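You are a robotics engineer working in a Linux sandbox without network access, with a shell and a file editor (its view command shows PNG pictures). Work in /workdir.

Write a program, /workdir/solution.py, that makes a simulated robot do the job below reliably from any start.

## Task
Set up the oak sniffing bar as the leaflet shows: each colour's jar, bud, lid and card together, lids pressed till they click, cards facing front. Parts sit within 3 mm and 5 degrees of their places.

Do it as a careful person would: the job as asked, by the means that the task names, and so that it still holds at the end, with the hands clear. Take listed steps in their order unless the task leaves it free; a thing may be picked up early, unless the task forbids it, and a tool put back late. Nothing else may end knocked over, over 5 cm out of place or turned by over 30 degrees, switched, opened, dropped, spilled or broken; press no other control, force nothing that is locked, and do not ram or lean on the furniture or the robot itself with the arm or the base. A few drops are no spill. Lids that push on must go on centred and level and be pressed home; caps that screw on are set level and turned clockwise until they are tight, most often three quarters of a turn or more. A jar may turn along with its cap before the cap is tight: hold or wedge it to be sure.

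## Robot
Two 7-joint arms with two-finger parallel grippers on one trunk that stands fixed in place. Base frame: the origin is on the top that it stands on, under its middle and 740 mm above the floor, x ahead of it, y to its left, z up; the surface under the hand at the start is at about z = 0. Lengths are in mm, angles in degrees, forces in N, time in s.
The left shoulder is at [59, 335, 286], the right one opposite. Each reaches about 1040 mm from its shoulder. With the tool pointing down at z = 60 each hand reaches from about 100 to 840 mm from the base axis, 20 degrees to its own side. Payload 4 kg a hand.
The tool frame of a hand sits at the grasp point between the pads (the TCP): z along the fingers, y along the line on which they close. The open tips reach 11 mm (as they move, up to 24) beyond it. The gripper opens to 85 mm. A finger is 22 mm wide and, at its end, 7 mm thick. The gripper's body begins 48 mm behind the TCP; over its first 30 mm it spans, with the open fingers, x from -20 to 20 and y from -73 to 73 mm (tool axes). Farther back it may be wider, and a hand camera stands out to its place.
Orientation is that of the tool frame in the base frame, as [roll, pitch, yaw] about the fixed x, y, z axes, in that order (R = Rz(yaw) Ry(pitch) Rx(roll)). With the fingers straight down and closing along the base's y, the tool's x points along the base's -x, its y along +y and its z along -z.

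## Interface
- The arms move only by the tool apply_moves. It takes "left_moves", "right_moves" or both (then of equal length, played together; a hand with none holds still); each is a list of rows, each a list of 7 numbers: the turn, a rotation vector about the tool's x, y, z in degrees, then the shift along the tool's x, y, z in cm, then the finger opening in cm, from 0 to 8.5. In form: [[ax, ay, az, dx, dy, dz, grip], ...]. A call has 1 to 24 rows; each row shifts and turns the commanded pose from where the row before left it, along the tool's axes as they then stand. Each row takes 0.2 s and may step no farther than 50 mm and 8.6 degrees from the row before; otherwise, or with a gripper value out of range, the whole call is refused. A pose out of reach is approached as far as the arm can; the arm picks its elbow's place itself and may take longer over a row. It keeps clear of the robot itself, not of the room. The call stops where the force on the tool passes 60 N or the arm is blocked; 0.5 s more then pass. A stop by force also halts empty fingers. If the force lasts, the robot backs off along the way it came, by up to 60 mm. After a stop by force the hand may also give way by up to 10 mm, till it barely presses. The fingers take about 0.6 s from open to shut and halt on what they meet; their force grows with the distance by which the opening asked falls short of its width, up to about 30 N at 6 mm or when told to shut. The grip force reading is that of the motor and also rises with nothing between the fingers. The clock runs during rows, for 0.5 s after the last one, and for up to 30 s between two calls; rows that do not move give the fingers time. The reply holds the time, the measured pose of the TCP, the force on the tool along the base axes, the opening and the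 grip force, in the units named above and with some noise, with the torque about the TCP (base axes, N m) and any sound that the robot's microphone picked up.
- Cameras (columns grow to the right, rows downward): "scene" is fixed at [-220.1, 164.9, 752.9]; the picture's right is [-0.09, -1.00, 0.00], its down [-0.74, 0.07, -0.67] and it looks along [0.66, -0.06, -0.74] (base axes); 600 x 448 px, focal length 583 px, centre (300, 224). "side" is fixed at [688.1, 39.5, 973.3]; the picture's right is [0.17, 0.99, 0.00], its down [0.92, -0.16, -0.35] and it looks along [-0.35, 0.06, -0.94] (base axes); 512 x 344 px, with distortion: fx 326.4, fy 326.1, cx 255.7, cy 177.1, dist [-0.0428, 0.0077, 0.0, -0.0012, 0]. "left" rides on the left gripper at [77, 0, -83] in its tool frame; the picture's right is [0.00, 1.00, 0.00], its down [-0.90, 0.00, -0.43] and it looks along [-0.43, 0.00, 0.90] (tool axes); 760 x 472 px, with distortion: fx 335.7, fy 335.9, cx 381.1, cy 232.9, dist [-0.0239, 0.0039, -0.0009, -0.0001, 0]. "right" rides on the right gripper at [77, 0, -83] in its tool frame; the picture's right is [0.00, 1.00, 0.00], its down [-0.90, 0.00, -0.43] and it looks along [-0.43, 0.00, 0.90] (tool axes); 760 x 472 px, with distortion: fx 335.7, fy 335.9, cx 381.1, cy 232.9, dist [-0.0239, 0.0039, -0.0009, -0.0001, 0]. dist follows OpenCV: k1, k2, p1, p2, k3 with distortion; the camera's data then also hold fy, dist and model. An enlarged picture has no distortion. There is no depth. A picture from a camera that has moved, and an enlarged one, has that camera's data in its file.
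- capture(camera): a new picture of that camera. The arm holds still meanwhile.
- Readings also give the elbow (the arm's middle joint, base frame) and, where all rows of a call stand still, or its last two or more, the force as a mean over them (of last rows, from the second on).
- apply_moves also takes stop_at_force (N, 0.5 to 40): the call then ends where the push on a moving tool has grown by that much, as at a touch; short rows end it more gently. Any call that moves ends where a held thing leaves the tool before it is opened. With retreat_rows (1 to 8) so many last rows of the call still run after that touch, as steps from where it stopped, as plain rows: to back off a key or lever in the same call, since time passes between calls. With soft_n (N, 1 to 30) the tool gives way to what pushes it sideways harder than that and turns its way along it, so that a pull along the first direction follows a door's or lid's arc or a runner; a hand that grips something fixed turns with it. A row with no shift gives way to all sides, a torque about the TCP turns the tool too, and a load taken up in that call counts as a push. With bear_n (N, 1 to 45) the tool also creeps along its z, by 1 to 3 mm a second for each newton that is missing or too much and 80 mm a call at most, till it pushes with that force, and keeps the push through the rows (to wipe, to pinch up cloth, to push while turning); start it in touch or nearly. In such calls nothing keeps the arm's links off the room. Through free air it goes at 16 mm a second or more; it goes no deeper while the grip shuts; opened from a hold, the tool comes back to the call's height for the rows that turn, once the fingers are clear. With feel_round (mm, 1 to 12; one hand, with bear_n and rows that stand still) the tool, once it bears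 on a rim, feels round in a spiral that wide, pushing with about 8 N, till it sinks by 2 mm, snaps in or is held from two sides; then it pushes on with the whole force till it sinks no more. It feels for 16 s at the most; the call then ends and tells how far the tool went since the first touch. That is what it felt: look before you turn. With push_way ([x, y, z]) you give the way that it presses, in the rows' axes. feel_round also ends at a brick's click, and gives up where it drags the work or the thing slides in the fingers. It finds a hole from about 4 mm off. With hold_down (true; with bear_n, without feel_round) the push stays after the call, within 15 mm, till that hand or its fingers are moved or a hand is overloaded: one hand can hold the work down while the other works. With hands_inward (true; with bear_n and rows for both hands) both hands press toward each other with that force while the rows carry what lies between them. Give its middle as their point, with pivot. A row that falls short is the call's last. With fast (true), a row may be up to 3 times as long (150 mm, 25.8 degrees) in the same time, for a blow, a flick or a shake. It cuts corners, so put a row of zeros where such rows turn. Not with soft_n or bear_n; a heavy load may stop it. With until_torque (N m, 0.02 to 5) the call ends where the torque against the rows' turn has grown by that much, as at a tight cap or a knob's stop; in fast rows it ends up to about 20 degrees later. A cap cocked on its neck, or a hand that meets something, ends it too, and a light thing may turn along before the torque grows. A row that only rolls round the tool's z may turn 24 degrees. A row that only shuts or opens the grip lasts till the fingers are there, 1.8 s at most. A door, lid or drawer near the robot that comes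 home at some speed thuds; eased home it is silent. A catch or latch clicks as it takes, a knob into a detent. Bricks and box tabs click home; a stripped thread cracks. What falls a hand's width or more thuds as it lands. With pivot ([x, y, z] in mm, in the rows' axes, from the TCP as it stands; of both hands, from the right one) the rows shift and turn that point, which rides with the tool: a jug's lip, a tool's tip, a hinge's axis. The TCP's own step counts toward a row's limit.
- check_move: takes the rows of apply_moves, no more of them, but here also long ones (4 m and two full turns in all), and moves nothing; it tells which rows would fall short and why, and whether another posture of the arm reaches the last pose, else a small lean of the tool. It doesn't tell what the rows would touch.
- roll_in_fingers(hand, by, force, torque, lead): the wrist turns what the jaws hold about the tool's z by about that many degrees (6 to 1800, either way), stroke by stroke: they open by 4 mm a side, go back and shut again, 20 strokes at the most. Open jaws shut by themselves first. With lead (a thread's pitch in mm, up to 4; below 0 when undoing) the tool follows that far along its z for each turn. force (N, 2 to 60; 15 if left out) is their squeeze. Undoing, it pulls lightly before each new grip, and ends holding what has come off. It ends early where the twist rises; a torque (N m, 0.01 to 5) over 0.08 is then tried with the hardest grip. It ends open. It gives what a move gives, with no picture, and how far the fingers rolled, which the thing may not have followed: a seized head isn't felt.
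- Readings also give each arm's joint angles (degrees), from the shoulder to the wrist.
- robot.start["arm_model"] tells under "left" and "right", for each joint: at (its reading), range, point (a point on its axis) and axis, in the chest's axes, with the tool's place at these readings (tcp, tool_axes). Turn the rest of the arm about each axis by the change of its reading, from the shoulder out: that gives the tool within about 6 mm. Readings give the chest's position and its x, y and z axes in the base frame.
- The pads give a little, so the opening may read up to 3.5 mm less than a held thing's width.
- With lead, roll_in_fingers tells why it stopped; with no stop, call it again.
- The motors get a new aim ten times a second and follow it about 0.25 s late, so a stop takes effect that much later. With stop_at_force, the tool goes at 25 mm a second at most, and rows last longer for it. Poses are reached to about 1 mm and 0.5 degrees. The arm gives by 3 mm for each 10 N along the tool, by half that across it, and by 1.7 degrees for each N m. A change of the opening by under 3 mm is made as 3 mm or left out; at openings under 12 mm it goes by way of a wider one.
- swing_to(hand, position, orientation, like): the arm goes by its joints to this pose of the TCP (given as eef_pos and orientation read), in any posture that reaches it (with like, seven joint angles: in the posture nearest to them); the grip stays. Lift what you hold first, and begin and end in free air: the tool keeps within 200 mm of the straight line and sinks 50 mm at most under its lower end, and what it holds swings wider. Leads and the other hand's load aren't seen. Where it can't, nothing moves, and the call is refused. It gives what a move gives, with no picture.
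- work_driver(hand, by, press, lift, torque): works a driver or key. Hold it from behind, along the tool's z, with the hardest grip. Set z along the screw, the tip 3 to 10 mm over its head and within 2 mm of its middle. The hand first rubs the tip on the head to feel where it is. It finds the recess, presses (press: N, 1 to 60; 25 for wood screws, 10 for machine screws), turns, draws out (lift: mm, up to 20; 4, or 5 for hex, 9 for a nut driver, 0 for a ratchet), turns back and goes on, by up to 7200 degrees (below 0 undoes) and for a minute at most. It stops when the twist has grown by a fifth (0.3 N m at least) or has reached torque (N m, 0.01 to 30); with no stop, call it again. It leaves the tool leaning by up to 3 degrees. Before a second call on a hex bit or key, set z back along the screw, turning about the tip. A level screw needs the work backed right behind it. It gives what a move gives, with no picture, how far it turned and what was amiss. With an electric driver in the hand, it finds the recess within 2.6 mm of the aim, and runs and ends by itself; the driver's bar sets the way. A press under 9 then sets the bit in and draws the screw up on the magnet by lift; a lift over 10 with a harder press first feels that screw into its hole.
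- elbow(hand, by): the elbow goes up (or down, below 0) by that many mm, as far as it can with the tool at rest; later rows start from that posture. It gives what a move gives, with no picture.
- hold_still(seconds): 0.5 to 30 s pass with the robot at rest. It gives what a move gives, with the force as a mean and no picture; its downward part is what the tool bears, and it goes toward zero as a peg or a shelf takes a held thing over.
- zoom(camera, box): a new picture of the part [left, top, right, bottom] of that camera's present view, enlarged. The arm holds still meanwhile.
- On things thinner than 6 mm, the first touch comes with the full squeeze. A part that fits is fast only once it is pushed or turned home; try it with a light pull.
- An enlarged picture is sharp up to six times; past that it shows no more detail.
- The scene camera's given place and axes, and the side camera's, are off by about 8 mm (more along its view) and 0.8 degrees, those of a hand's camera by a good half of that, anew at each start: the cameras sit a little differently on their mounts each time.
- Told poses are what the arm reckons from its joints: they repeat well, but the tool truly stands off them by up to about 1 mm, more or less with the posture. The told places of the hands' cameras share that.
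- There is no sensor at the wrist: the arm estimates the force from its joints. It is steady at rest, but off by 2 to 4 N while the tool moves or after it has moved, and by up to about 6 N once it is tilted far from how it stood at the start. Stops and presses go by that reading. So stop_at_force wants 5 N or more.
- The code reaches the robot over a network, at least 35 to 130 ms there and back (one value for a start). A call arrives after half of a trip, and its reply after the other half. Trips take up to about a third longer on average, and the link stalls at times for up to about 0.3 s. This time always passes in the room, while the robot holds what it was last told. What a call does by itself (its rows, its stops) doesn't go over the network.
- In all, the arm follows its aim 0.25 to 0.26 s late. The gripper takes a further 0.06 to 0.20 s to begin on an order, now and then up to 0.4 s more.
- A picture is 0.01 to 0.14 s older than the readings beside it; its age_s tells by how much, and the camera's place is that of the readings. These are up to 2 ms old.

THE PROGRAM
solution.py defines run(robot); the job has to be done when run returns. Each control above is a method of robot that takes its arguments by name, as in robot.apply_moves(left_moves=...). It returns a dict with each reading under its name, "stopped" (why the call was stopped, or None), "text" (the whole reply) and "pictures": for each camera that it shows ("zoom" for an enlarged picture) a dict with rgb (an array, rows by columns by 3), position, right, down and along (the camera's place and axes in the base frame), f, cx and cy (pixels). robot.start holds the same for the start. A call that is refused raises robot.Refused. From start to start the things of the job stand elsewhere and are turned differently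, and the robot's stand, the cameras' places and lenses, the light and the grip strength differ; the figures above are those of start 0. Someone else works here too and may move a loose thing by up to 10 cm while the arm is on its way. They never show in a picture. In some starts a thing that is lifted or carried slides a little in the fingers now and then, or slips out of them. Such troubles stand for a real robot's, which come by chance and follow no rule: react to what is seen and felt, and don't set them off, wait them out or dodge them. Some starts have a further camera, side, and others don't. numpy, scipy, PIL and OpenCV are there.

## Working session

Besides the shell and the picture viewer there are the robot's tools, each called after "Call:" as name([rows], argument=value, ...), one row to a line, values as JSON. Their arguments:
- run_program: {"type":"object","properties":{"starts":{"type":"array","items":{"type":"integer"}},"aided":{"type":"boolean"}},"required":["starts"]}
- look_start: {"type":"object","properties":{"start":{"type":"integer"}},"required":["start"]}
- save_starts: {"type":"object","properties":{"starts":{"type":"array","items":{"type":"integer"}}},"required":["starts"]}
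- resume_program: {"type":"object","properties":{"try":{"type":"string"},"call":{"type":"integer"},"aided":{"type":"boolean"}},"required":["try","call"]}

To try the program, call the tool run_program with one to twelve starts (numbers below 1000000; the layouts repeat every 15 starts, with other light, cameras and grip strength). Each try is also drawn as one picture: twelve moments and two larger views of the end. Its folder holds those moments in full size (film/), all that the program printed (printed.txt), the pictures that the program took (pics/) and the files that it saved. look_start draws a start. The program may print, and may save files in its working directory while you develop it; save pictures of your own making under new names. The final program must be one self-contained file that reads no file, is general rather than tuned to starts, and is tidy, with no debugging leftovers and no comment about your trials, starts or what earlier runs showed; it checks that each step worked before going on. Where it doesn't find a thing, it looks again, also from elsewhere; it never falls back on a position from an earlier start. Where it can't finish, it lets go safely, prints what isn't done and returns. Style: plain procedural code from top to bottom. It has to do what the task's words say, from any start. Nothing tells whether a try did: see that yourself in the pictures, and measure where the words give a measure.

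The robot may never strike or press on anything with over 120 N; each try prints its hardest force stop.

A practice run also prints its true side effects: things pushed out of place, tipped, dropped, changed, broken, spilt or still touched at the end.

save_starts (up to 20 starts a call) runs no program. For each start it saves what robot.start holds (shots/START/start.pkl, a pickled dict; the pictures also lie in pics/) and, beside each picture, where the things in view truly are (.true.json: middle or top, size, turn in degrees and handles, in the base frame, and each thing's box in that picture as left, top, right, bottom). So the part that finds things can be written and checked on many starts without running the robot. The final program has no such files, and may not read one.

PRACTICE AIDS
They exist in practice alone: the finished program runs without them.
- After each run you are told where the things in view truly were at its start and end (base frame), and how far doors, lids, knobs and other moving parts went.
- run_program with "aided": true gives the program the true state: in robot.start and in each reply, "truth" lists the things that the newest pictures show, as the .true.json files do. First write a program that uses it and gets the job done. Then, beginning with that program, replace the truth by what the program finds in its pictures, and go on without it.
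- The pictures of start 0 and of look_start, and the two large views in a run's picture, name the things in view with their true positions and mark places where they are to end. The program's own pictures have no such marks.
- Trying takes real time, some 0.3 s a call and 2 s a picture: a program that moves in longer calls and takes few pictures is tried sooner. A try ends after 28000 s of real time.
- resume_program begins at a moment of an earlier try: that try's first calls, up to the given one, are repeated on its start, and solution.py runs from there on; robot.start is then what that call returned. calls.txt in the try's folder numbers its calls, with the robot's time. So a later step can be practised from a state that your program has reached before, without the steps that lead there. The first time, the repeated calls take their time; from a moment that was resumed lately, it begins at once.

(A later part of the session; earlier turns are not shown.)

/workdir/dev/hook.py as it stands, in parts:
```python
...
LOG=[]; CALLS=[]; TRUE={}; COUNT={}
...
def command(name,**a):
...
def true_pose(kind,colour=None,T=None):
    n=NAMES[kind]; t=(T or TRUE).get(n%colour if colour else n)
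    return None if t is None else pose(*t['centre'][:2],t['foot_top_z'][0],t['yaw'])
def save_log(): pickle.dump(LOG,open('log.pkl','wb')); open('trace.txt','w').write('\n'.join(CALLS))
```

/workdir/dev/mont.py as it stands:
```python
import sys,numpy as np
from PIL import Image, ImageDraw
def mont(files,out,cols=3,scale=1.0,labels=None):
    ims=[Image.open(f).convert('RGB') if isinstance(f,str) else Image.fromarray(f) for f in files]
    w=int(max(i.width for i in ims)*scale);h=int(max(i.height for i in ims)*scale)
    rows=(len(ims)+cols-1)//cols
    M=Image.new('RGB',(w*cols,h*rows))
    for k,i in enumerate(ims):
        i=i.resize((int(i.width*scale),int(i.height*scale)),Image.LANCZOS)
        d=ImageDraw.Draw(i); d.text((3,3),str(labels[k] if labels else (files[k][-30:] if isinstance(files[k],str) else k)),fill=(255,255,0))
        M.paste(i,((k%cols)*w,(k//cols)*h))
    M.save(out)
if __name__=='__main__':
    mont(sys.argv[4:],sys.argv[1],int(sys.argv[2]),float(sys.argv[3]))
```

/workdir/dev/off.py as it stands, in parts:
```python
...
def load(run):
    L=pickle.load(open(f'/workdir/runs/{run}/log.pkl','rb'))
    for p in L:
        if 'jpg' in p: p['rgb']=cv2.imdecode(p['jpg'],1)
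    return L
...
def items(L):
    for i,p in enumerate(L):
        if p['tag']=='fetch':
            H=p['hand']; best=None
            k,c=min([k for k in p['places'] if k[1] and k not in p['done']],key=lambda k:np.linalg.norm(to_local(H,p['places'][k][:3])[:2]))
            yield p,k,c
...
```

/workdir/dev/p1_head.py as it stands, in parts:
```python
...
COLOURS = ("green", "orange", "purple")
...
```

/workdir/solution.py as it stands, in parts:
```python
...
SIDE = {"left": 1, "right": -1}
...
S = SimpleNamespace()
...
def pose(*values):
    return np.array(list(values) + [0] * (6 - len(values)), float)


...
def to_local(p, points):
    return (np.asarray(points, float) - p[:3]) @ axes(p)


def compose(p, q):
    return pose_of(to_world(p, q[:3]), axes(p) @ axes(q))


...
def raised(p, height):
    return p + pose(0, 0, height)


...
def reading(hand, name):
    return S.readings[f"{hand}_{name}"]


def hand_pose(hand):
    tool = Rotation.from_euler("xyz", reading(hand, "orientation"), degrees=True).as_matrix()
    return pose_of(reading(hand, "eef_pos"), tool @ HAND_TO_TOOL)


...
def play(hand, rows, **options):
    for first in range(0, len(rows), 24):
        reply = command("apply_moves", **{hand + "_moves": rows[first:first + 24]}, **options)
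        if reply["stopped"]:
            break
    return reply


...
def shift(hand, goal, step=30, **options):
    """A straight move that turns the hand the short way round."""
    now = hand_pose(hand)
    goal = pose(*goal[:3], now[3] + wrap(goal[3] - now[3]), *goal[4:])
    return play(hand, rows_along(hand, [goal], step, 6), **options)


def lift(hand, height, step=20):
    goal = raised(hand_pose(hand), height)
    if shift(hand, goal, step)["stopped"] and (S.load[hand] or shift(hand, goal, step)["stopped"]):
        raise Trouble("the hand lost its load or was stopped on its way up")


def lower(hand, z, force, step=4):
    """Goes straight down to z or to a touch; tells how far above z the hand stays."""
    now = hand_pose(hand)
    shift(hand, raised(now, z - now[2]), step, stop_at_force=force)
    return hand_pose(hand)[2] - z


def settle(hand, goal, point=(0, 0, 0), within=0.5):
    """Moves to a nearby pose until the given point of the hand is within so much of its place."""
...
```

```bash
cd /workdir && cat dev/p3a_view.py dev/p3b_find.py dev/p3c_fit.py dev/p3d_look.py
```

```text
# ---------------------------------------------------------------- pictures

def band(values, low, high, blur):
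    return np.clip(np.minimum(values - low, high - values) / (2 * blur) + 0.5, 0, 1)


def balanced(rgb):
    """The picture divided by the colour of its grey surfaces."""
    for limit in (0.3, 0.15, 0.1):
        few = rgb[::4, ::4].reshape(-1, 3)
        value = few.max(1)
        grey = (np.ptp(few, axis=1) < limit * value) & (value > 0.4 * np.percentile(value, 90))
        if grey.any():
            rgb = rgb / np.median(few[grey], axis=0)
    return rgb


def tint_maps(rgb):
    """How much each pixel looks like each of the tints."""
    hue, saturation, value = cv2.split(cv2.cvtColor(rgb, cv2.COLOR_RGB2HSV))
    return np.dstack([band(hue, *hues, 2) * band(saturation, *saturations, 0.07) * band(value, least, 99, 0.04)
                      for hues, saturations, least, _ in TINTS.values()])


def view_of(picture, hand):
    """A picture without distortion, with its camera as it was told."""
    lens = np.array([[picture["f"], 0, picture["cx"] - 0.5], [0, picture.get("fy", picture["f"]), picture["cy"] - 0.5],
                     [0, 0, 1]])
    rgb = picture["rgb"]
    if "dist" in picture:
        rgb = cv2.undistort(rgb, lens, np.array(picture["dist"]))
    soft = cv2.GaussianBlur(balanced(rgb.astype(np.float32)), (0, 0), 0.8)
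    told = pose_of(picture["position"], np.array([picture["right"], picture["down"], picture["along"]]).T)
    return SimpleNamespace(soft=soft, tints=tint_maps(soft), lens=lens, told=told, hand=hand)


def camera(view):
    return compose(view.told, S.mount[view.hand])


def pixels(view, local):
    """Where points of the camera's frame lie in the picture."""
    return local[..., :2] / np.maximum(local[..., 2:], 1) * view.lens[[0, 1], [0, 1]] + view.lens[:2, 2]


def project(view, points):
    return pixels(view, to_local(camera(view), points))


# ---------------------------------------------------------------- finding things

def frame(x, y, z, half_x, half_y, step):
    """Points round a level rectangle."""
    xs, ys = (np.linspace(-half, half, int(2 * half / step) + 2) for half in (half_x, half_y))
    return np.vstack([lattice(xs, (-half_y, half_y), [z]), lattice((-half_x, half_x), ys[1:-1], [z])]) + (x, y, 0)


def on_leaflet(points):
    """Points of the leaflet's sloping face, from their places across and up the sheet."""
    return to_world(pose(0, -96.5, 0, 0, 0, 63), points)


def pattern(kind, colour):
    """Groups of points on and round a thing, each with a tint that speaks for it or against it, and a weight."""
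    if kind == "bar":
        return [(frame(station(c), -49, 27, 31, 6.5, 14), c, 0.17) for c in COLOURS] + [
            (lattice(np.linspace(-143, 143, 7), (-30, 12, 55), [26]), "oak", 0.5), (frame(0, 0, 13, 170, 82, 50), "oak", -0.5)]
    if kind == "leaflet":
        drawings = np.linspace((-178, 206, 0), (-114, 192, 0), 6), np.linspace((-75, 68, 0), (25, 38, 0), 6)
        paper = lattice(np.linspace(-190, 190, 9), (18, 150), [0]), lattice((-105, 200), (50, 90), [0])
        return [(on_leaflet(frame(126, 68, 0, 62, 21, 21)), "amber", 0.4), (on_leaflet(np.vstack(drawings)), "amber", 0.4),
                (on_leaflet(lattice((-52, -42), (108, 120), [0])), "green", 0.1),
                (on_leaflet(lattice((14, 26), (80, 92), [0])), "purple", 0.1), (on_leaflet(np.vstack(paper)), "oak", -1)]
    if kind == "holder":
        around = frame(0, 0, 13, 62, 66, 20)
        return [(frame(0, 0, 26, 42, 46, 15), "oak", 0.7), (around, "oak", -0.7), (around, "white", 0.3)]
    if kind == "jar":
        return [(np.vstack([circle(6, 12, 4), circle(20, 12, 12)]), colour, 1), (circle(38, 14), colour, -1)]
    if kind == "lid":
        return [(np.vstack([circle(19, 14, 12), circle(25.5, 14, 12)]), colour, 1),
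                (circle(6, 13, 6), colour, -0.5), (circle(35, 9), colour, -0.7)]
    if kind == "bud":
        tint = "amber" if colour == "orange" else colour
        inner, outer = circle(1, 10, 16) * (13.5, 8, 1), circle(1, 10, 24) * (20, 14, 1)
        return [(np.vstack([inner * (0.4, 0.4, 1), inner]), tint, 1), (outer, tint, -0.6),
                (circle(27, 10), tint, -0.4), (circle(30, 10), "oak", -0.3)]
    return [(lattice(np.linspace(-32, 32, 9), [-1.4], (90, 112)), colour, 0.6),
            (lattice((-32.5, 32.5), [-1.4], np.linspace(70, 110, 5)), colour, 0.4),
            (lattice(np.linspace(-32, 32, 9), [-1.4], [122]), colour, -0.6),
            (lattice((-39, 39), [-1.4], np.linspace(70, 110, 5)), colour, -0.6)]


def unhidden(view, kind, colour):
    """The view's tints, blank where other things lie that could be taken for this one."""
    tints = view.tints.copy()
    ignore = [(kind, colour), ("robot", None)] + [(k, c) for k in SEATS for c in COLOURS if colour not in (c, None)]
    for middle, half, radius in solids(ignore):
        corners = lattice(*[(-h, h) for h in half])[:, None] + circle(radius + 3, 0, 8)
        outline = project(view, to_world(middle, corners.reshape(-1, 3))).clip(-9000, 9000).astype(np.int32)
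        blank = cv2.fillConvexPoly(np.zeros(tints.shape[:2], np.uint8), cv2.convexHull(outline), 1)
        tints[blank > 0] = 0
    return tints


def scores(view, tints, groups, places):
    """How well each of many level places [x, y, z, yaw] agrees with the view; 1 is the best."""
    eye, total = camera(view), 0
    cos, sin = np.cos(np.radians(places[:, 3:])), np.sin(np.radians(places[:, 3:]))
    for points, tint, weight in groups:
        x, y, z = points.T
        world = np.dstack([x * cos - y * sin, x * sin + y * cos, z + 0 * cos]) + places[:, None, :3]
        uv = pixels(view, to_local(eye, world)).astype(np.float32)
        total = total + weight * cv2.remap(tints[..., list(TINTS).index(tint)], uv, None, cv2.INTER_LINEAR).mean(1)
    return total


def locate(view, kind, colour, z, near=(300, 0), reach=750):
    """The best score for a thing in the view, and its pose there."""
    groups, tints, eye = pattern(kind, colour), unhidden(view, kind, colour), camera(view)
    step, turns, _ = SEARCH[kind]
    guesses = []
    for points, tint, _ in groups[:3 if kind == "bar" else 1]:
        rows, columns = np.nonzero(tints[::2, ::2, list(TINTS).index(tint)] > 0.5)
        rays = np.c_[2 * columns, 2 * rows, np.ones(len(rows))] @ np.linalg.inv(view.lens).T @ axes(eye).T
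        spots = eye[:3] + rays * (z + points[0, 2] - eye[2]) / np.minimum(rays[:, 2:], -0.01)
        spots = np.unique(np.round(spots[:, :2] / step), axis=0) * step
        for yaw in turns:
            middles = spots - to_world(pose(0, 0, 0, yaw), points[0])[:2]
            guesses.append(np.c_[middles, np.tile((z, yaw), (len(middles), 1))])
    places = np.vstack(guesses)
    places = places[np.linalg.norm(places[:, :2] - near[:2], axis=1) < reach]
    if kind == "card":
        bearing = np.degrees(np.arctan2(eye[1] - places[:, 1], eye[0] - places[:, 0]))
        places = places[np.abs(wrap(bearing - places[:, 3] + 90)) < 70]
    if not len(places):
        return 0, None
    moves = lattice(*[(-1, 0, 1)] * 3) @ [[step, 0, 0, 0], [0, step, 0, 0], [0, 0, 0, turns.step * (len(turns) > 1)]]
    for shrink in (2, 3, 5, 8, 14, 0):
        values = np.concatenate([scores(view, tints, groups, part) for part in np.array_split(places, len(places) // 9000 + 1)])
        places = places[np.argsort(-values)[:40]]
        if shrink:
            places = np.unique((places[:, None] + moves / shrink).reshape(-1, 4), axis=0)
    return values.max(), pose(*places[0])


# ---------------------------------------------------------------- measuring by edges

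def path(corners, step=4):
    """Points along straight lines through the corners."""
    corners = np.array(corners, float)
    pieces = [np.linspace(a, b, int(np.linalg.norm(b - a) / step) + 2)[:-1] for a, b in zip(corners, corners[1:])]
    return np.vstack(pieces + [corners[-1:]])


def sides(x, y, z, half_x, half_y):
    """The four sides of a level rectangle, anticlockwise from its front."""
    corners = np.array([(-1, -1, 0), (1, -1, 0), (1, 1, 0), (-1, 1, 0)]) * (half_x, half_y, 0) + (x, y, z)
    return [path([a, b]) for a, b in zip(corners, np.roll(corners, -1, 0))]


def arc(radius, z, middle, half):
    a = np.radians(middle + np.linspace(-half, half, int(abs(half) / 3) + 2))
    return np.c_[radius * np.cos(a), radius * np.sin(a), np.full(len(a), z)]


def edges(kind, colour, eye):
    """Lines where a tint ends, for an eye in the thing's frame; seen from above, the tint is on their left."""
    if kind == "bar":
        far = eye[1] > -62, eye[0] < 150, eye[1] < 62, eye[0] > -150
        outline = [(side, "oak") for side, sharp in zip(sides(0, 0, BAR_TOP, 150, 62), far) if sharp]
        return outline + [(side, c) for c in COLOURS for side in sides(station(c), -49, 26.8, 34, 9)]
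    if kind == "card":
        x = 35 if eye[0] > 0 else -35
        front, back = (path([(x, y, 2), (x, y, 115), (-x, y, 115)], 3)[::1 if x * y > 0 else -1] for y in (-1.4, 1.4))
        ends = [path([(end, -0.8, z), (end, 0.8, z)], 0.15)[::end // 35] for end, z in ((x, 0), (x, 115), (-x, 115))]
        return [(line, "white") for line in [front, *ends, back][:5 if eye[1] < 5 else 4]]
    if kind == "bud":
        radii, middle = np.array([16.5, 10, 9.5]), (0, 0, 9.5)
        x, y, z = (eye - middle) / radii
        facing = pose(0, 0, 0, *np.degrees([np.arctan2(y, x), np.arctan2(np.hypot(x, y), z)]))
        return [(to_world(facing, arc(1, 0.1, 0, 180)) * radii + middle, "amber" if colour == "orange" else colour)]
    near = np.degrees(np.arctan2(eye[1], eye[0]))
    wall = np.degrees(np.arccos(28 / max(np.hypot(*eye[:2]), 30))) - 3
    if kind == "jar":
        return [(arc(24.8, 1.5, near, wall), colour), (arc(23.9, 19.7, near + 180, 75), colour),
                (arc(22, 52, near, 40), colour)]
    return [(arc(27.8, 0, near, wall), colour), (arc(27.9, 14.2, near + 180, 175 - wall), colour),
            (arc(17.7, 14.7, near, -60), colour)]


def sample(picture, uv):
    return cv2.remap(picture, uv.astype(np.float32), None, cv2.INTER_LINEAR)


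def edge_points(view, place, kind, colour):
    """For each edge: its points in the thing's frame, the outward normals in the picture, and its tint."""
    for line, tint in edges(kind, colour, to_local(place, camera(view)[:3])):
        along = np.diff(project(view, to_world(place, line)), axis=0)
        normals = along[:, ::-1] * (-1, 1) / (np.linalg.norm(along, axis=1, keepdims=True) + 1e-9)
        points = (line[1:] + line[:-1]) / 2
        shown = (to_world(place, points)[:, 2] > BAR_TOP + 3) | (kind != "card")
        if shown.any():
            yield points[shown], normals[shown], tint


def drops(view, uv, normals, tint):
    """How steeply the tint falls off along the normals, and whether it is there on the inner side."""
    fall = (sample(view.soft, uv - normals) - sample(view.soft, uv + normals)) @ TINTS[tint][3]
    within = np.all((uv > 8) & (uv < np.array(view.soft.shape[1::-1]) - 8), axis=-1)
    return np.maximum(fall, 0), within & (sample(view.tints[..., list(TINTS).index(tint)], uv - 2 * normals) > 0.3)


def align(view, kind, colour, place, shifts):
    """The place, shifted by that one of the shifts which lays its edges best on those of the view."""
    total, eye = 0, camera(view)
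    for points, normals, tint in edge_points(view, place, kind, colour):
        uv = pixels(view, to_local(eye, to_world(place, points + shifts[:, None])))
        fall, valid = drops(view, uv, normals, tint)
        total = total + (np.sqrt(np.minimum(fall, 0.5)) * valid).sum(1)
    return compose(place, pose(*shifts[total.argmax()]))


def trace(view, place, kind, colour, reach):
    """Looks across a thing's edges; tells points of them, where they are seen, the normals there, and weights."""
    found, offsets = [], np.arange(-reach - 2, reach + 2.1, 0.5)
    for points, normals, tint in edge_points(view, place, kind, colour):
        uv = project(view, to_world(place, points))
        fall, valid = drops(view, uv[:, None] + offsets[:, None] * normals[:, None], normals[:, None], tint)
        best = (fall * valid * (3 - np.abs(offsets) / reach))[:, 4:-4].argmax(1)[:, None] + np.arange(9)
        fall, valid = np.take_along_axis(fall, best, 1), np.take_along_axis(valid, best, 1)
        peak = np.maximum(fall - fall.max(1, keepdims=True) / 2, 1e-9)
        seen = uv + normals * np.average(offsets[best], axis=1, weights=peak)[:, None]
        found.append(np.c_[points, seen, normals, np.clip(fall[:, 4] / 0.04 - 1, 0, 1) * valid[:, 4]])
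    found = np.vstack(found)
    return np.split(found[found[:, 7] > 0], (3, 5, 7), axis=1)


def fit(views, kind, colour, place, spread, reaches=(5, 3, 2), mount_spread=(0,) * 6):
    """The pose near a place whose edges agree best with the views, and how many points of them agree.

    The spreads tell how far the pose, in its own frame, and the camera's mount may be off.
    """
    spreads = np.r_[spread, mount_spread].astype(float)
    scale, mount = np.diag(spreads)[spreads > 0], S.mount[views[0].hand]

    def moved(values):
        change = values @ scale
        S.mount[views[0].hand] = mount + change[6:]
        return compose(place, change[:6])

    def misses(values):
        now = moved(values)
        return np.concatenate([((project(view, to_world(now, points)) - seen) * normals * weights).sum(1) / reach
                               for view, (points, seen, normals, weights) in zip(views, traces)])

    def costs(values):
        miss = misses(values)
        return np.r_[np.sign(miss) * np.sqrt(np.log1p((5 * miss) ** 2)), values]

    values = np.zeros(len(scale))
    for reach in reaches:
        traces = [trace(view, moved(values), kind, colour, reach) for view in views]
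        values = least_squares(costs, values, ftol=1e-4, max_nfev=20).x
    S.dbg = traces, misses(values) * reach
    return moved(values), np.sum(np.abs(misses(values)) < 0.4)
# ---------------------------------------------------------------- looking

def look(hand):
    return view_of(command("capture", camera=hand)["pictures"][hand], hand)


def look_down(place, height, yaws=range(0, 360, 30)):
    """A list with a view from above the place; it is empty if no hand gets there."""
    try:
        return [look(approach([pose(*place[:2], height, yaw) for yaw in yaws], 85, 0, [])[0])]
    except Trouble:
        return []


def look_round(lookouts):
    """Yields views of the table from those lookouts that the hands can reach."""
    for hand in usable_hands():
        for x, y, z, yaw in lookouts:
            if travel(hand, pose(x, SIDE[hand] * y, z, SIDE[hand] * yaw)):
                yield look(hand)


def sightings(views, kind, colour, z):
    """The poses at which the views show a thing, first the one on which they agree best."""
    enough = SEARCH[kind][2]
    found = [locate(view, kind, colour, z) for view in views]
    found = [(score, place) for score, place in found if score > 0.8 * enough]
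    votes = [(score + sum(s * s for s, p in found if np.linalg.norm((p - place)[:2]) < 30), place)
             for score, place in found if score > enough]
    return [place for _, place in sorted(votes, key=lambda vote: -vote[0])]


def find(views, kind, colour, z=0):
    """Finds a thing in the views, and adds views from other lookouts for as long as it is not seen."""
    more = look_round(MORE_LOOKOUTS + LOOKOUTS)
    while not (seen := sightings(views, kind, colour, z)):
        if (view := next(more, None)) is None:
            raise Trouble(f"no view shows the {kind}")
        views.append(view)
    S.places[kind, colour] = seen[0]


def round_the_holder(views):
    """Yields views from all sides of what looks like the card holder, then from other lookouts."""
    for place in sightings(views, "holder", None, 0):
        for yaw in range(0, 360, 90):
            yield from look_down(place, 230, (yaw, yaw - 20, yaw + 20))
    yield from look_round(MORE_LOOKOUTS)


def find_cards(views):
    """Finds the cards by their printed fronts; one that is seen tells from where to look at all three."""
    more = round_the_holder(views)
    while not (seen := [place for c in COLOURS for place in sightings(views, "card", c, CARD_IN_HOLDER)]):
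        if (view := next(more, None)) is None:
            raise Trouble("no view shows the cards")
        views.append(view)
    views += look_down(compose(seen[0], pose(0, -70)), 230, seen[0][3] + np.array([90, 70, 110, 50, 130]))
    for colour in COLOURS:
        find(views, "card", colour, CARD_IN_HOLDER)
    S.places["holder", None] = pose(*np.mean([S.places["card", c][:2] for c in COLOURS], axis=0), 0, seen[0][3])


def calibrate(hand):
    """Finds how the hand's camera sits on its mount, from views of the bar with the hand turned and shifted."""
    bar, views = S.places["bar", None], []
    for x, z, turns in ((0, 320, (-90, 90)), (-85, 170, (120, 0, -120)), (85, 170, (-120, 0, 120))):
        for turn in turns:
            above = to_world(bar, (x, -25, z))
            if travel(hand, pose(*above, 180 + polar(hand, above)[1] + turn)):
                views.append(look(hand))
    if len(views) < 3:
        raise Trouble(f"the {hand} hand cannot look at the bar")
    bar = max((locate(view, "bar", None, 0) for view in views[:2]), key=lambda found: found[0])[1]
    for some in (views[:2], views):
        bar, agreeing = fit(some, "bar", None, bar, (10, 10, 0, 3, 0, 0), (20, 14, 10, 6, 4), (5, 5, 8, 0.5, 0.5, 0.5))
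    if agreeing < 100 * len(views):
        raise Trouble(f"the {hand} camera's views of the bar do not agree")
    S.places["bar", None] = bar


def survey():
    views = list(look_round(LOOKOUTS))
    find(views, "bar", None)
    find(views, "leaflet", None)
    for hand in usable_hands():
        calibrate(hand)
    find(views, "leaflet", None)
    find_cards(views)
    for kind, z in (("lid", 0), ("jar", 0), ("bud", BUD_ON_TRAY)):
        for colour in COLOURS:
            find(views, kind, colour, z)


def measure(view, kind, colour, place, reach):
    """The exact pose of a part that stands within so many mm of the place, or None."""
    shifts = np.arange(-reach, reach + 0.1, 0.75)
    if kind == "bud":
        score, place = locate(view, kind, colour, place[2], place, reach)
        if score < 0.75:
            return None
        return fit([view], kind, colour, place, (3, 3, 0, 10, 0, 0), (9, 9))[0]
    if kind == "card":
        place = align(view, kind, colour, place, lattice([0], shifts, [0]))
        place, agreeing = fit([view], kind, colour, place, (3, 5, 0, 3, 0, 3), (14, 8, 4, 3, 2))
    else:
        place = align(view, kind, colour, place, lattice(shifts, shifts, [0]))
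        place, agreeing = fit([view], kind, colour, place, (3, 3, 0, 0, 0, 0))
    return place if agreeing >= AGREEING[kind] else None


def spot(view, kind, colour):
    """Measures a loose part at its last place, or where the view shows it now."""
    last = S.places[kind, colour]
    place = measure(view, kind, colour, last, 14)
    if place is None and kind != "card":
        score, place = locate(view, kind, colour, last[2], last, 130)
        place = measure(view, kind, colour, place, 40) if score > 0.5 else None
    if place is None:
        raise Trouble("it is not where it was")
    if kind in ROUND:
        place[3] = last[3]
    elif kind == "bud":
        place[3] = last[3] + wrap(2 * (place[3] - last[3])) / 2
    else:
        place[:2] = to_world(place, (0, 0, 10))[:2]
    return pose(*place[:4])


def refit_bar(view):
    """Measures the bar in a close view, which also takes up the arm's own error in this posture."""
    place, agreeing = fit([view], "bar", None, S.places["bar", None] * (1, 1, 0, 1, 0, 0), (2, 2, 0.5, 0.7, 0.2, 0.2),
                          (12, 8, 5, 3, 2))
    if agreeing < AGREEING["bar"]:
        find([], "bar", None)
        raise Trouble("the bar has moved")
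    S.places["bar", None] = place


def refit_load(view, colour):
    """Measures how the held part sits in the fingers."""
    kind, grasp = S.load[view.hand]
    now = hand_pose(view.hand)
    place = compose(now, grasp)
    if kind == "card":
        place, agreeing = fit([view], kind, colour, place, (2, 0.5, 3, 0.5, 0.5, 0.5), (16, 8, 4, 3, 2))
    else:
        place = compose(place, pose(0, 0, 0, now[3] - place[3]))
        place = align(view, kind, colour, place, lattice(np.arange(-6, 6.1, 0.5), (-1, 0, 1), np.arange(-9, 4, 0.5)))
        place, agreeing = fit([view], kind, colour, place, (3, 1, 3, 0, 0.5, 0))
    if agreeing >= AGREEING[kind]:
        S.load[view.hand] = kind, compose(inverse(now), place)
```

```bash
cd /workdir && cat dev/x2.py; echo ------; cat dev/x3.py; echo -----; cat dev/off.py; ls runs | tail -25; cat runs/050*/printed.txt | head -50
```

```text
def run(robot):
    S.robot,S.readings,S.clicks=robot,robot.start,0
    S.opening={'right':34,'left':85}; S.load=dict.fromkeys(SIDE); S.places={}; S.done=set(); S.active=h='right'; S.mount=dict.fromkeys(SIDE,pose())
    def go(*os):
        S.opening[h]=os[-1]; r=play(h,[[0]*6+[o/10] for o in os for _ in range(2)])
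        if r['stopped']: print('!!',os,COUNT['n'])
        return reading(h,'finger_force')
    def T():
        for t in robot.capture(camera=h)['truth']:
            if t['name']=='purple bud': return pose(*t['centre'],t['yaw']),t['tilt']
    H=hand_pose(h)
    shift(h,raised(H,22)); t2,a2=T()
    for i,pitch in enumerate([10,10,10,-10,-10,20,20,20]):
        goal=compose(pose(*t2[:2],10,t2[3]+180*round(wrap(H[3]-t2[3])/180),pitch),pose(0,0,finger_reach(21)))
        go(34); settle(h,raised(goal,20),within=.4); lower(h,goal[2]-9,6,3); goal=hand_pose(h)
        shift(h,raised(goal,4.5),4)
        go(28,24.8,27.2,24,27.2,23.2,26.4,22.4,26)
        G=raised(goal,15.8+finger_reach(13)-finger_reach(34))
        for _ in range(4):
            shift(h,G,4)
            if abs(hand_pose(h)[2]-G[2])<.3: break
        for a in np.arange(14.5,11.3,-.125):
            f=go(a+3.2,a)
            if f>1.15: break
        lift(h,12); t1,a1=T(); command('hold_still',seconds=15); t3,a3=T(); f2=reading(h,'finger_force')
        lower(h,G[2]+1.2,6,3); go(a+4,a+1); lift(h,15); t2,a2=T(); d=to_local(t1,t2[:3])
        print(pitch,'a%.1f f%.1f %.1f'%(a,f,f2),'z',t1[2]-26,t3[2]-26,'t',a1,a3,a2,'d%.0f,%.0f,y%d'%(d[0],d[1],wrap(2*(t2[3]-t1[3]))/2))
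    save_log()
------

def run(robot):
    S.robot,S.readings,S.clicks=robot,robot.start,0
    S.opening={'right':0,'left':85}; S.load=dict.fromkeys(SIDE); S.places={}; S.done=set(); S.active=h='right'; S.mount=dict.fromkeys(SIDE,pose())
    def go(*os):
        S.opening[h]=os[-1]; r=play(h,[[0]*6+[o/10] for o in os for _ in range(3)])
        return reading(h,'finger_gap')
    def T():
        T={t['name']:t for t in robot.capture(camera=h)['truth']}; TRUE.update(T); t=TRUE['green name card']
        return '%.0f/%d'%(to_local(true_pose('bar'),t['centre'])[1]-42,t['tilt'])
    H=hand_pose(h)*(1,1,1,1,0,0); out={}; rng=np.random.default_rng(0)
    for i in range(40):
        V=[(1.5,1.5,22),(2.2,1.5,22),(1.5,1.5,4.2,22),(0,1.5,4.2,22)][i%4]; dy=rng.normal(0,.4)
        G=compose(H,pose(0,dy-.3)); settle(h,G,within=.3)
        r=lower(h,H[2]-22.5,8,3)
        if r>7: print('blocked',dy); lift(h,10); continue
        Z=hand_pose(h); foot=pose(*G[:2],Z[2]-112.6,G[3]+180)
        goal=compose(compose(foot,pose(0,V[1],0,0,0,-V[0])),pose(0,0,112.6,180))
        shift(h,raised(goal,1),3); lower(h,Z[2]-2,5,1); a=T(); F=to_local(foot*(0,0,0,1,0,0),reading(h,'ft_force'))
        for o in V[2:]: go(o)
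        lift(h,45); b=T()
        out.setdefault(V,[]).append('F%.0f %s %s'%(F[1],a,b))
        shift(h,raised(H,22)); lower(h,Z[2],8); go(0); lift(h,H[2]-Z[2])
    for k,v in out.items(): print(k,' | '.join(v))
    save_log()
-----
import sys,glob,pickle; sys.path.insert(0,'/workdir/dev')
from mont import mont
src=''.join(open(f).read() for f in sorted(glob.glob('/workdir/dev/p[1-4]*.py')))+open('/workdir/dev/hook.py').read()
exec(compile(src,'src','exec'))
def load(run):
    L=pickle.load(open(f'/workdir/runs/{run}/log.pkl','rb'))
    for p in L:
        if 'jpg' in p: p['rgb']=cv2.imdecode(p['jpg'],1)
    return L
RUNS=['020_start11','020_start13']+['021_start%d'%s for s in(0,3,8,12,28,29)]
RUNS2=['022_start1','022_start2']+['029_start%d'%s for s in(4,5,9,10,16,17)]
S.mount={h:pose() for h in SIDE}
def vw(p): return view_of(p,p['cam'])
def u8(v): return np.clip(v.soft*150,0,255).astype(np.uint8)
def draw(v,place,kind,colour,reach=3,zoom=3,box=None,extra=()):
    im=cv2.resize(u8(v),None,fx=zoom,fy=zoom,interpolation=cv2.INTER_CUBIC)
    allp=[]
    for e in edges(kind,colour,to_local(place,camera(v)[:3])):
        uv=(project(v,to_world(place,e[0]))+.5)*zoom-.5; allp.append(uv)
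        for q in uv.clip(-9999,9999): cv2.circle(im,tuple(int(round(x)) for x in q),1,(0,255,255),-1)
    pts,seen,nrm,w=trace(v,place,kind,colour,reach)
    for q in (seen+.5)*zoom-.5: cv2.circle(im,tuple(int(round(x)) for x in q),1,(255,0,0),-1)
    if box:
        c=np.vstack(allp); c=((c.min(0)+c.max(0))/2); 
        im=cv2.getRectSubPix(im,(box[0]*zoom,box[1]*zoom),tuple(float(x) for x in c))
    return im
import os
def items(L):
    for i,p in enumerate(L):
        if p['tag']=='fetch':
            H=p['hand']; best=None
            k,c=min([k for k in p['places'] if k[1] and k not in p['done']],key=lambda k:np.linalg.norm(to_local(H,p['places'][k][:3])[:2]))
            yield p,k,c
def calib(run,L=None):
    f=f'/workdir/runs/{run}/mount.pkl'
    S.places={}; S.done=set()
    if os.path.exists(f): S.mount=pickle.load(open(f,'rb')); return
    S.mount={h:pose() for h in SIDE}
    for h in SIDE:
        C=[p for p in L if p['tag'].startswith('cal') and p['cam']==h]
        V=[vw(p) for p in C]
        b=locate(V[0],'bar',None,0)[1]
        T=true_pose('bar',T=C[0]['truth']); ys=3
        if len(V)==5: b[3]=T[3]; ys=0
        b,n=fit(V[:2],'bar',None,b,(10,10,0,ys,0,0),(20,14,10,6,4),(5,5,5,.5,.5,.5))
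        b,n=fit(V,'bar',None,b,(10,10,0,ys,0,0),(20,14,10,6,4,2),(5,5,5,.5,.5,.5))
    pickle.dump(S.mount,open(f,'wb'))
029_start5
029_start9
030_start0
030_start3
031_start0
031_start3
032_start3
033_start3
034_start3
035_start3
036_start3
037_start3
038_start3
039_start3
040_start3
041_start3
042_start3
043_start3
044_start3
045_start3
046_start3
047_start3
048_start3
049_start3
050_start3
(1.5, 1.5, 22) F-3 1/2 4/5 | F-2 1/2 4/5 | F-1 1/2 1/2 | F-4 1/2 4/5 | F-4 1/2 4/5 | F-4 1/2 4/5 | F-1 1/2 1/2 | F-4 2/2 4/5 | F-3 1/2 1/2 | F-2 1/2 2/3
(2.2, 1.5, 22) F-1 2/3 4/5 | F-2 2/3 4/5 | F-2 2/3 3/4 | F-1 1/3 4/5 | F-3 2/3 4/5 | F-3 1/3 4/5 | F-2 2/3 4/5 | F-3 2/3 4/5 | F-4 2/3 4/5 | F-1 3/3 4/5
(1.5, 1.5, 4.2, 22) F-0 1/2 4/5 | F-2 1/2 1/2 | F-2 2/2 4/5 | F-3 2/2 2/2 | F-3 1/2 1/2 | F-2 1/2 4/5 | F-1 1/2 4/5 | F-2 2/2 4/5 | F-1 1/2 4/5 | F-0 1/2 4/5
(0, 1.5, 4.2, 22) F-1 -0/0 4/5 | F-1 -0/0 4/5 | F-1 -0/0 -5/5 | F-3 0/1 4/5 | F-2 -0/0 -4/5 | F-1 -0/0 -4/5 | F-5 0/1 1/1 | F-2 0/1 4/5 | F-1 -0/0 -0/0 | F-1 -0/0 -4/5
```

```bash
cd /workdir && cat > dev/x4.py <<'EOF'

def run(robot):
    S.robot,S.readings,S.clicks=robot,robot.start,0
    S.opening={'right':0,'left':85}; S.load=dict.fromkeys(SIDE); S.places={}; S.done=set(); S.active=h='right'; S.mount=dict.fromkeys(SIDE,pose())
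    def go(*os):
        S.opening[h]=os[-1]; r=play(h,[[0]*6+[o/10] for o in os for _ in range(3)])
        return reading(h,'finger_gap')
    def T(tag=''):
        S.tag=tag; r=command('capture',camera=h); LOG[-1]['clock']=S.readings['clock']; t=TRUE['green name card']
        return '%.0f/%d'%(to_local(true_pose('bar'),t['centre'])[1]-42,t['tilt'])
    H=hand_pose(h)*(1,1,1,1,0,0); out={}
    for i in range(12):
        V=[0.7,1.4,2.1][i%3]
        G=compose(H,pose(0,-.3)); settle(h,G,within=.3)
        r=lower(h,H[2]-22.5,8,3)
        if r>7: print('blocked'); lift(h,10); continue
        Z=hand_pose(h); Z=pose(*G[:2],Z[2],G[3]); B=Z+pose(0,0,0,180)
        if i==0: print(Z,true_pose('bar'))
        shift(h,raised(Z,.5)); a=[T('%d held'%i)]
        g=go(8)
        at=lambda y: compose(compose(B,pose(0,y)),pose(0,0,0,180))
        shift(h,at(-8.5),2); a.append(T('%d front'%i))
        shift(h,at(0),2); shift(h,at((g-2.8)/2+.45+90*np.tan(np.radians(V))),.5); a.append(T('%d nudged'%i))
        go(24); a.append(T('%d open'%i))
        for s in (1,5):
            command('hold_still',seconds=s); a.append(T('%d wait'%i))
        out.setdefault(V,[]).append(' '.join(a))
        shift(h,Z,3); go(0); lift(h,H[2]-Z[2])
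    for k,v in out.items(): print(k,' | '.join(v))
    save_log()
EOF
cat dev/p[1-4]*.py dev/hook.py dev/x4.py > solution.py
```

```text
(no output)
```

Call:
resume_program(try="031_start3", call=394, aided=true)

```text
start 3: the program ran to its end; ended at 848 s after 243 calls; force stops 0; side effects: sb bud purple broken; sb card green is still touched; picture: runs/051_start3/film.png
truly, at the start (base frame, mm): oak jar bar middle [302.0, -53.0, 14.0], turned -64.0 degrees; green sniffing jar middle [-6.0, 116.0, 26.0], turned -29.0 degrees; green bud middle [336.0, -415.0, 14.0], turned 14.0 degrees; green name card middle [528.0, -175.0, 63.0], turned -9.0 degrees; orange sniffing jar middle [136.0, 130.0, 26.0], turned -39.0 degrees; orange bud middle [297.0, -327.0, 14.0], turned 28.0 degrees; orange name card middle [534.0, -138.0, 63.0], turned -9.0 degrees; purple sniffing jar middle [93.0, -53.0, 26.0], turned -45.0 degrees; purple bud middle [316.0, -371.0, 14.0], turned 42.0 degrees; purple name card middle [522.0, -213.0, 63.0], turned -9.0 degrees; green lens lid middle [297.0, 169.0, 8.0], turned -51.0 degrees; orange lens lid middle [53.0, 188.0, 8.0], turned -53.0 degrees; purple lens lid middle [150.0, 260.0, 8.0], turned -56.0 degrees; leaflet middle [509.0, 195.0, 133.0], turned -49.0 degrees; card holder middle [528.0, -177.0, 13.0], turned -9.0 degrees; sample tray middle [316.0, -371.0, 4.0], turned -66.0 degrees
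truly, at the end (base frame, mm): oak jar bar middle [302.0, -53.0, 14.0], turned -64.0 degrees; green sniffing jar middle [253.0, 29.0, 41.0], turned -62.0 degrees; green bud middle [253.0, 29.0, 45.0], turned 118.0 degrees; green name card middle [298.0, 51.0, 92.0], turned -63.0 degrees; orange sniffing jar middle [295.0, -56.0, 41.0], turned -102.0 degrees; orange bud middle [299.0, -56.0, 45.0], turned 115.0 degrees; orange name card middle [534.0, -138.0, 63.0], turned -9.0 degrees; purple sniffing jar middle [338.0, -142.0, 41.0], turned -108.0 degrees; purple name card middle [522.0, -213.0, 63.0], turned -9.0 degrees; green lens lid middle [253.0, 29.0, 69.0], turned -55.0 degrees; orange lens lid middle [295.0, -56.0, 69.0], turned -56.0 degrees; purple lens lid middle [338.0, -142.0, 69.0], turned -120.0 degrees; leaflet middle [509.0, 195.0, 133.0], turned -49.0 degrees; card holder middle [528.0, -176.0, 13.0], turned -9.0 degrees; sample tray middle [316.0, -371.0, 4.0], turned -66.0 degrees
[297.77  49.13 126.1  116.6    0.     0.  ] [302. -53.   0. -64.   0.   0.]
0.7 -0/0 -5/5 0/1 4/5 4/5 4/5 | -0/0 -5/5 3/4 4/5 4/5 4/5 | -0/0 -4/5 3/4 4/5 4/5 4/5 | -1/0 -4/5 3/4 3/4 3/4 3/4
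1.4 -0/0 -4/5 3/4 4/5 4/5 4/5 | -0/0 -4/5 4/5 4/5 4/5 4/5 | -0/0 -4/5 4/5 4/5 4/5 4/5 | -0/0 -4/5 4/5 4/5 4/5 4/5
2.1 -0/0 -4/5 4/5 4/5 4/5 4/5 | -1/0 -4/5 4/4 4/4 4/4 4/4 | -0/0 -4/5 4/5 4/5 4/5 4/5 | -0/0 -4/5 4/5 4/5 4/5 4/5
```

```bash
cd /workdir && cat > /tmp/a.py <<'EOF'
exec(open('dev/off.py').read())
L=load('051_start3')
ims=[]
for p in L[:6]+L[18:24]:
    im=cv2.resize(p['rgb'][130:420,330:430],None,fx=1.5,fy=1.5,interpolation=cv2.INTER_CUBIC)
    cv2.putText(im,p['tag'],(2,12),0,.45,(255,0,0),1); ims.append(im)
cv2.imwrite('/tmp/o.png',np.vstack([np.hstack(ims[:6]),np.hstack(ims[6:])])[...,::-1])
print(L[0]['truth']['green name card'])
EOF
python /tmp/a.py
```

```text
{'name': 'green name card', 'centre': [298.0, 51.0, 73.0], 'size': [70.0, 3.0, 115.0], 'yaw': -63.0, 'tilt': 0, 'foot_top_z': [15.0, 130.0]}
```

View /tmp/o.png

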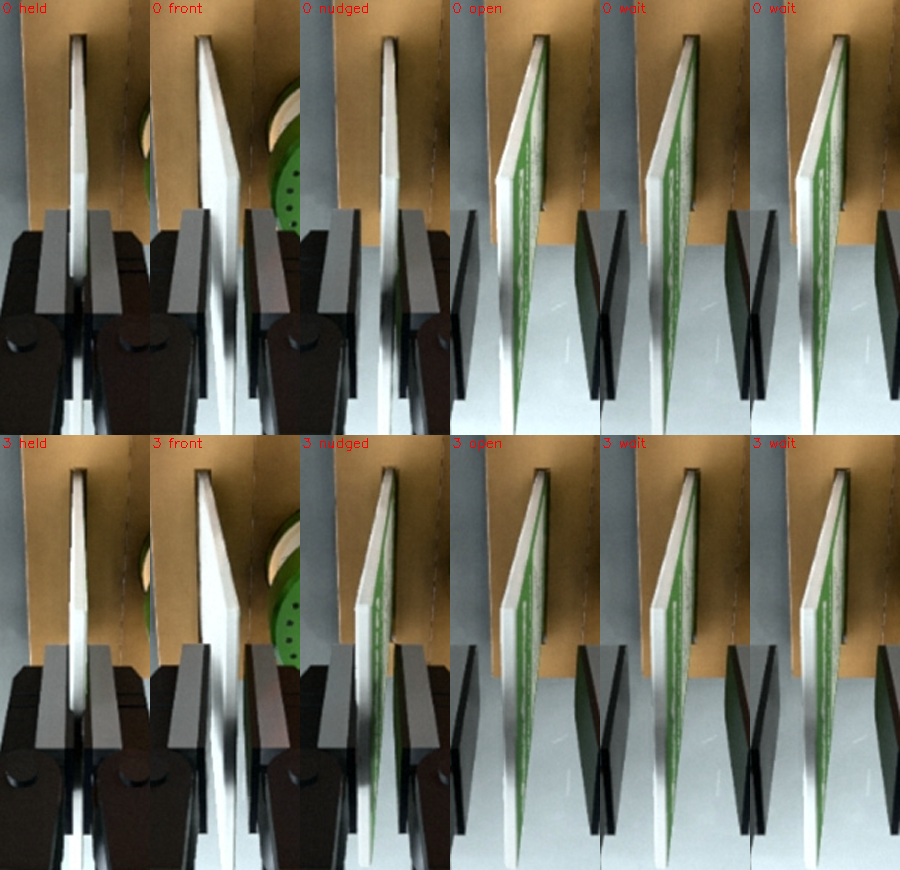

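```bash
cd /workdir && ls start0 start0/pics shots/0 shots/0/pics; cat start0/pics/000_scene.json | head -30; python - <<'EOF'
import json,glob
f=glob.glob('shots/0/pics/*scene*.true.json')[0]
d=json.load(open(f)); print(json.dumps(d)[:3000])
EOF
```

```text
shots/0:
pics
start.pkl

shots/0/pics:
000_left.json
000_left.png
000_left.true.json
000_right.json
000_right.png
000_right.true.json
000_scene.json
000_scene.png
000_scene.true.json
000_side.json
000_side.png
000_side.true.json

start0:
pics

start0/pics:
000_left.json
000_left.png
000_right.json
000_right.png
000_scene.json
000_scene.png
000_side.json
000_side.png
{"position": [-220.1, 164.9, 752.9], "right": [-0.0877, -0.9961, 0.0], "down": [-0.7418, 0.0653, -0.6675], "along": [0.6649, -0.0585, -0.7446], "f": 583.0, "cx": 300.0, "cy": 224.0, "age_s": 0.087}{"time_s": 0.0, "things": [{"name": "oak jar bar", "centre": [427.0, 78.0, 14.0], "size": [300.0, 124.0, 27.0], "yaw": -153.0, "tilt": 0, "foot_top_z": [0.0, 27.0], "box": [246, 152, 406, 304]}, {"name": "green sniffing jar", "centre": [426.0, 439.0, 26.0], "size": [50.0, 50.0, 52.0], "yaw": -171.0, "tilt": 0, "foot_top_z": [0.0, 52.0], "box": [80, 208, 119, 251]}, {"name": "green bud", "centre": [125.0, 28.0, 14.0], "size": [34.0, 22.0, 19.0], "yaw": -36.0, "tilt": 0, "foot_top_z": [4.0, 23.0], "box": [370, 375, 390, 397]}, {"name": "green name card", "centre": [247.0, -126.0, 63.0], "size": [70.0, 3.0, 115.0], "yaw": -124.0, "tilt": 1, "foot_top_z": [5.0, 120.0], "box": [455, 247, 511, 287]}, {"name": "orange sniffing jar", "centre": [540.0, 270.0, 26.0], "size": [50.0, 50.0, 52.0], "yaw": -126.0, "tilt": 0, "foot_top_z": [0.0, 52.0], "box": [190, 155, 222, 195]}, {"name": "orange bud", "centre": [167.0, 114.0, 14.0], "size": [34.0, 22.0, 19.0], "yaw": -22.0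, "tilt": 0, "foot_top_z": [4.0, 23.0], "box": [305, 351, 322, 373]}, {"name": "orange name card", "centre": [279.0, -147.0, 63.0], "size": [70.0, 3.0, 115.0], "yaw": -124.0, "tilt": 1, "foot_top_z": [5.0, 120.0], "box": [464, 229, 519, 267]}, {"name": "purple sniffing jar", "centre": [398.0, 336.0, 26.0], "size": [50.0, 50.0, 52.0], "yaw": -161.0, "tilt": 0, "foot_top_z": [0.0, 52.0], "box": [144, 216, 181, 260]}, {"name": "purple bud", "centre": [146.0, 71.0, 14.0], "size": [34.0, 22.0, 19.0], "yaw": -8.0, "tilt": 0, "foot_top_z": [4.0, 23.0], "box": [339, 362, 354, 385]}, {"name": "purple name card", "centre": [216.0, -105.0, 63.0], "size": [70.0, 3.0, 115.0], "yaw": -124.0, "tilt": 1, "foot_top_z": [5.0, 120.0], "box": [438, 266, 503, 329]}, {"name": "green lens lid", "centre": [660.0, 173.0, 8.0], "size": [56.0, 56.0, 16.0], "yaw": -133.0, "tilt": 0, "foot_top_z": [0.0, 16.0], "box": [244, 125, 274, 149]}, {"name": "orange lens lid", "centre": [514.0, 365.0, 8.0], "size": [56.0, 56.0, 16.0], "yaw": -129.0, "tilt": 0, "foot_top_z": [0.0, 16.0], "box": [136, 182, 170, 210]}, {"name": "purple lens lid", "centre": [743.0, 212.0, 8.0], "size": [56.0, 56.0, 16.0], "yaw": -165.0, "tilt": 0, "foot_top_z": [0.0, 16.0], "box": [224, 100, 253, 123]}, {"name": "leaflet", "centre": [572.0, -139.0, 133.0], "size": [420.0, 193.0, 265.0], "yaw": -139.0, "tilt": 0, "foot_top_z": [0.0, 265.0], "box": [311, 0, 600, 242]}, {"name": "card holder", "centre": [246.0, -125.0, 13.0], "size": [92.0, 100.0, 26.0], "yaw": -124.0, "tilt": 0, "foot_top_z": [0.0, 26.0], "box": [426, 263, 510, 346]}, {"name": "sample tray", "centre": [146.0, 71.0, 4.0], "size": [160.0, 64.0, 8.0], "yaw": -116.0, "tilt": 0, "foot_top_z": [0.0, 8.0], "box": [286, 340, 407, 417]}]}
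```

View /workdir/start0/pics/000_scene.png

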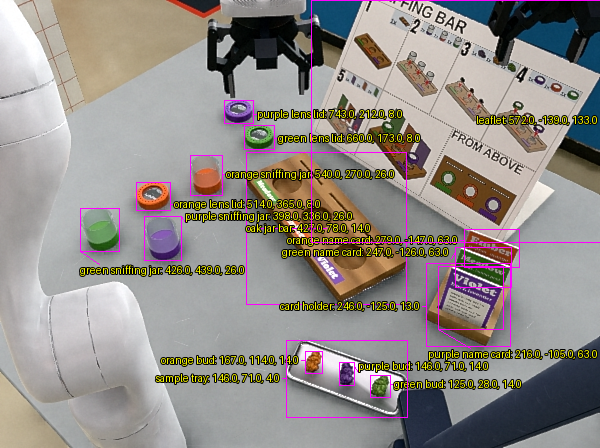

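```bash
cd /workdir && cat > /tmp/a.py <<'EOF'
exec(open('dev/off.py').read())
import json
for f in sorted(glob.glob('shots/*/pics/000_scene.true.json'))[:12]:
    d=json.load(open(f)); print(f.split('/')[1],[t['tilt'] for t in d['things'] if 'name card' in t['name']],end='; ')
print()
for r in ['031_start3','031_start0','029_start4','029_start5','029_start9']:
    L=pickle.load(open(f'runs/{r}/log.pkl','rb'))
    for c in COLOURS:
        s=[];last=None
        for p in L:
            t=p['truth'].get(c+' name card')
            if t and (t['tilt'],t['centre'])!=last:
                last=(t['tilt'],t['centre']); s.append('%s:%s/%d'%(p.get('n'),[int(x) for x in t['centre']],t['tilt']))
        print(r,c,' '.join(s))
EOF
python /tmp/a.py
```

```text
0 [1, 1, 1]; 1 [1, 1, 1]; 10 [1, 1, 1]; 1001 [1, 1, 1]; 1002 [1, 1, 1]; 1003 [1, 1, 1]; 1004 [1, 1, 1]; 1005 [1, 1, 1]; 11 [1, 1, 1]; 12 [1, 1, 1]; 13 [1, 1, 1]; 14 [1, 1, 1]; 
031_start3 green 7:[528, -175, 63]/1 389:[295, 53, 129]/0 394:[297, 51, 92]/0 399:[301, 53, 72]/5 413:[299, 50, 128]/0 416:[297, 51, 92]/1 421:[296, 51, 73]/1
031_start3 orange 7:[534, -138, 63]/1 434:[339, -32, 128]/0 438:[339, -33, 86]/1 444:[338, -32, 92]/1 446:[340, -35, 93]/0 451:[336, -37, 72]/5
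031_start3 purple 7:[522, -213, 63]/1 517:[382, -120, 129]/0 523:[383, -120, 93]/1 529:[382, -121, 94]/0 532:[383, -121, 93]/0 537:[383, -121, 73]/0
031_start0 green 7:[247, -126, 63]/1
031_start0 orange 7:[279, -147, 63]/1 1162:[447, 41, 129]/0 1164:[446, 41, 93]/0 1169:[448, 37, 72]/5 1180:[445, 40, 129]/0 1186:[446, 39, 93]/1 1192:[446, 40, 92]/0 1197:[446, 41, 73]/0 1223:[448, 37, 72]/5
031_start0 purple 7:[216, -105, 63]/1 1162:[215, -105, 63]/1 1210:[360, -1, 130]/0 1214:[360, -3, 92]/0 1218:[361, -2, 92]/0 1223:[359, 1, 72]/5
029_start4 green 9:[514, -233, 63]/1 320:[296, 10, 130]/0 323:[295, 8, 91]/0 328:[297, 10, 72]/5
029_start4 orange 9:[544, -210, 63]/1 320:[545, -209, 63]/1 339:[370, -53, 129]/0 341:[369, -53, 92]/0 346:[372, -50, 72]/5
029_start4 purple 9:[484, -256, 63]/1 320:[486, -255, 63]/1 357:[443, -114, 128]/0 363:[443, -114, 92]/0 368:[447, -110, 72]/5
029_start5 green 9:[527, -223, 63]/1 540:[304, 56, 127]/0 546:[304, 55, 92]/0 555:[304, 56, 93]/0 560:[304, 56, 92]/0 565:[304, 56, 73]/2
029_start5 orange 9:[560, -203, 63]/1 581:[356, -24, 128]/0 584:[356, -24, 92]/0 589:[353, -25, 72]/4
029_start5 purple 9:[495, -244, 63]/1 581:[496, -243, 63]/1 600:[409, -104, 128]/0 605:[410, -104, 92]/0 610:[412, -102, 73]/1
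029_start9 green 9:[560, -210, 63]/1 351:[327, 54, 129]/0 353:[328, 53, 91]/0 358:[327, 53, 73]/1 380:[328, 53, 73]/1
029_start9 orange 9:[589, -186, 63]/1 351:[589, -186, 63]/0 369:[391, -19, 129]/0 375:[392, -18, 91]/0 380:[392, -18, 73]/1
029_start9 purple 9:[530, -234, 63]/1 351:[530, -234, 63]/0 391:[454, -91, 127]/0 395:[456, -90, 92]/0 400:[456, -89, 73]/1
```

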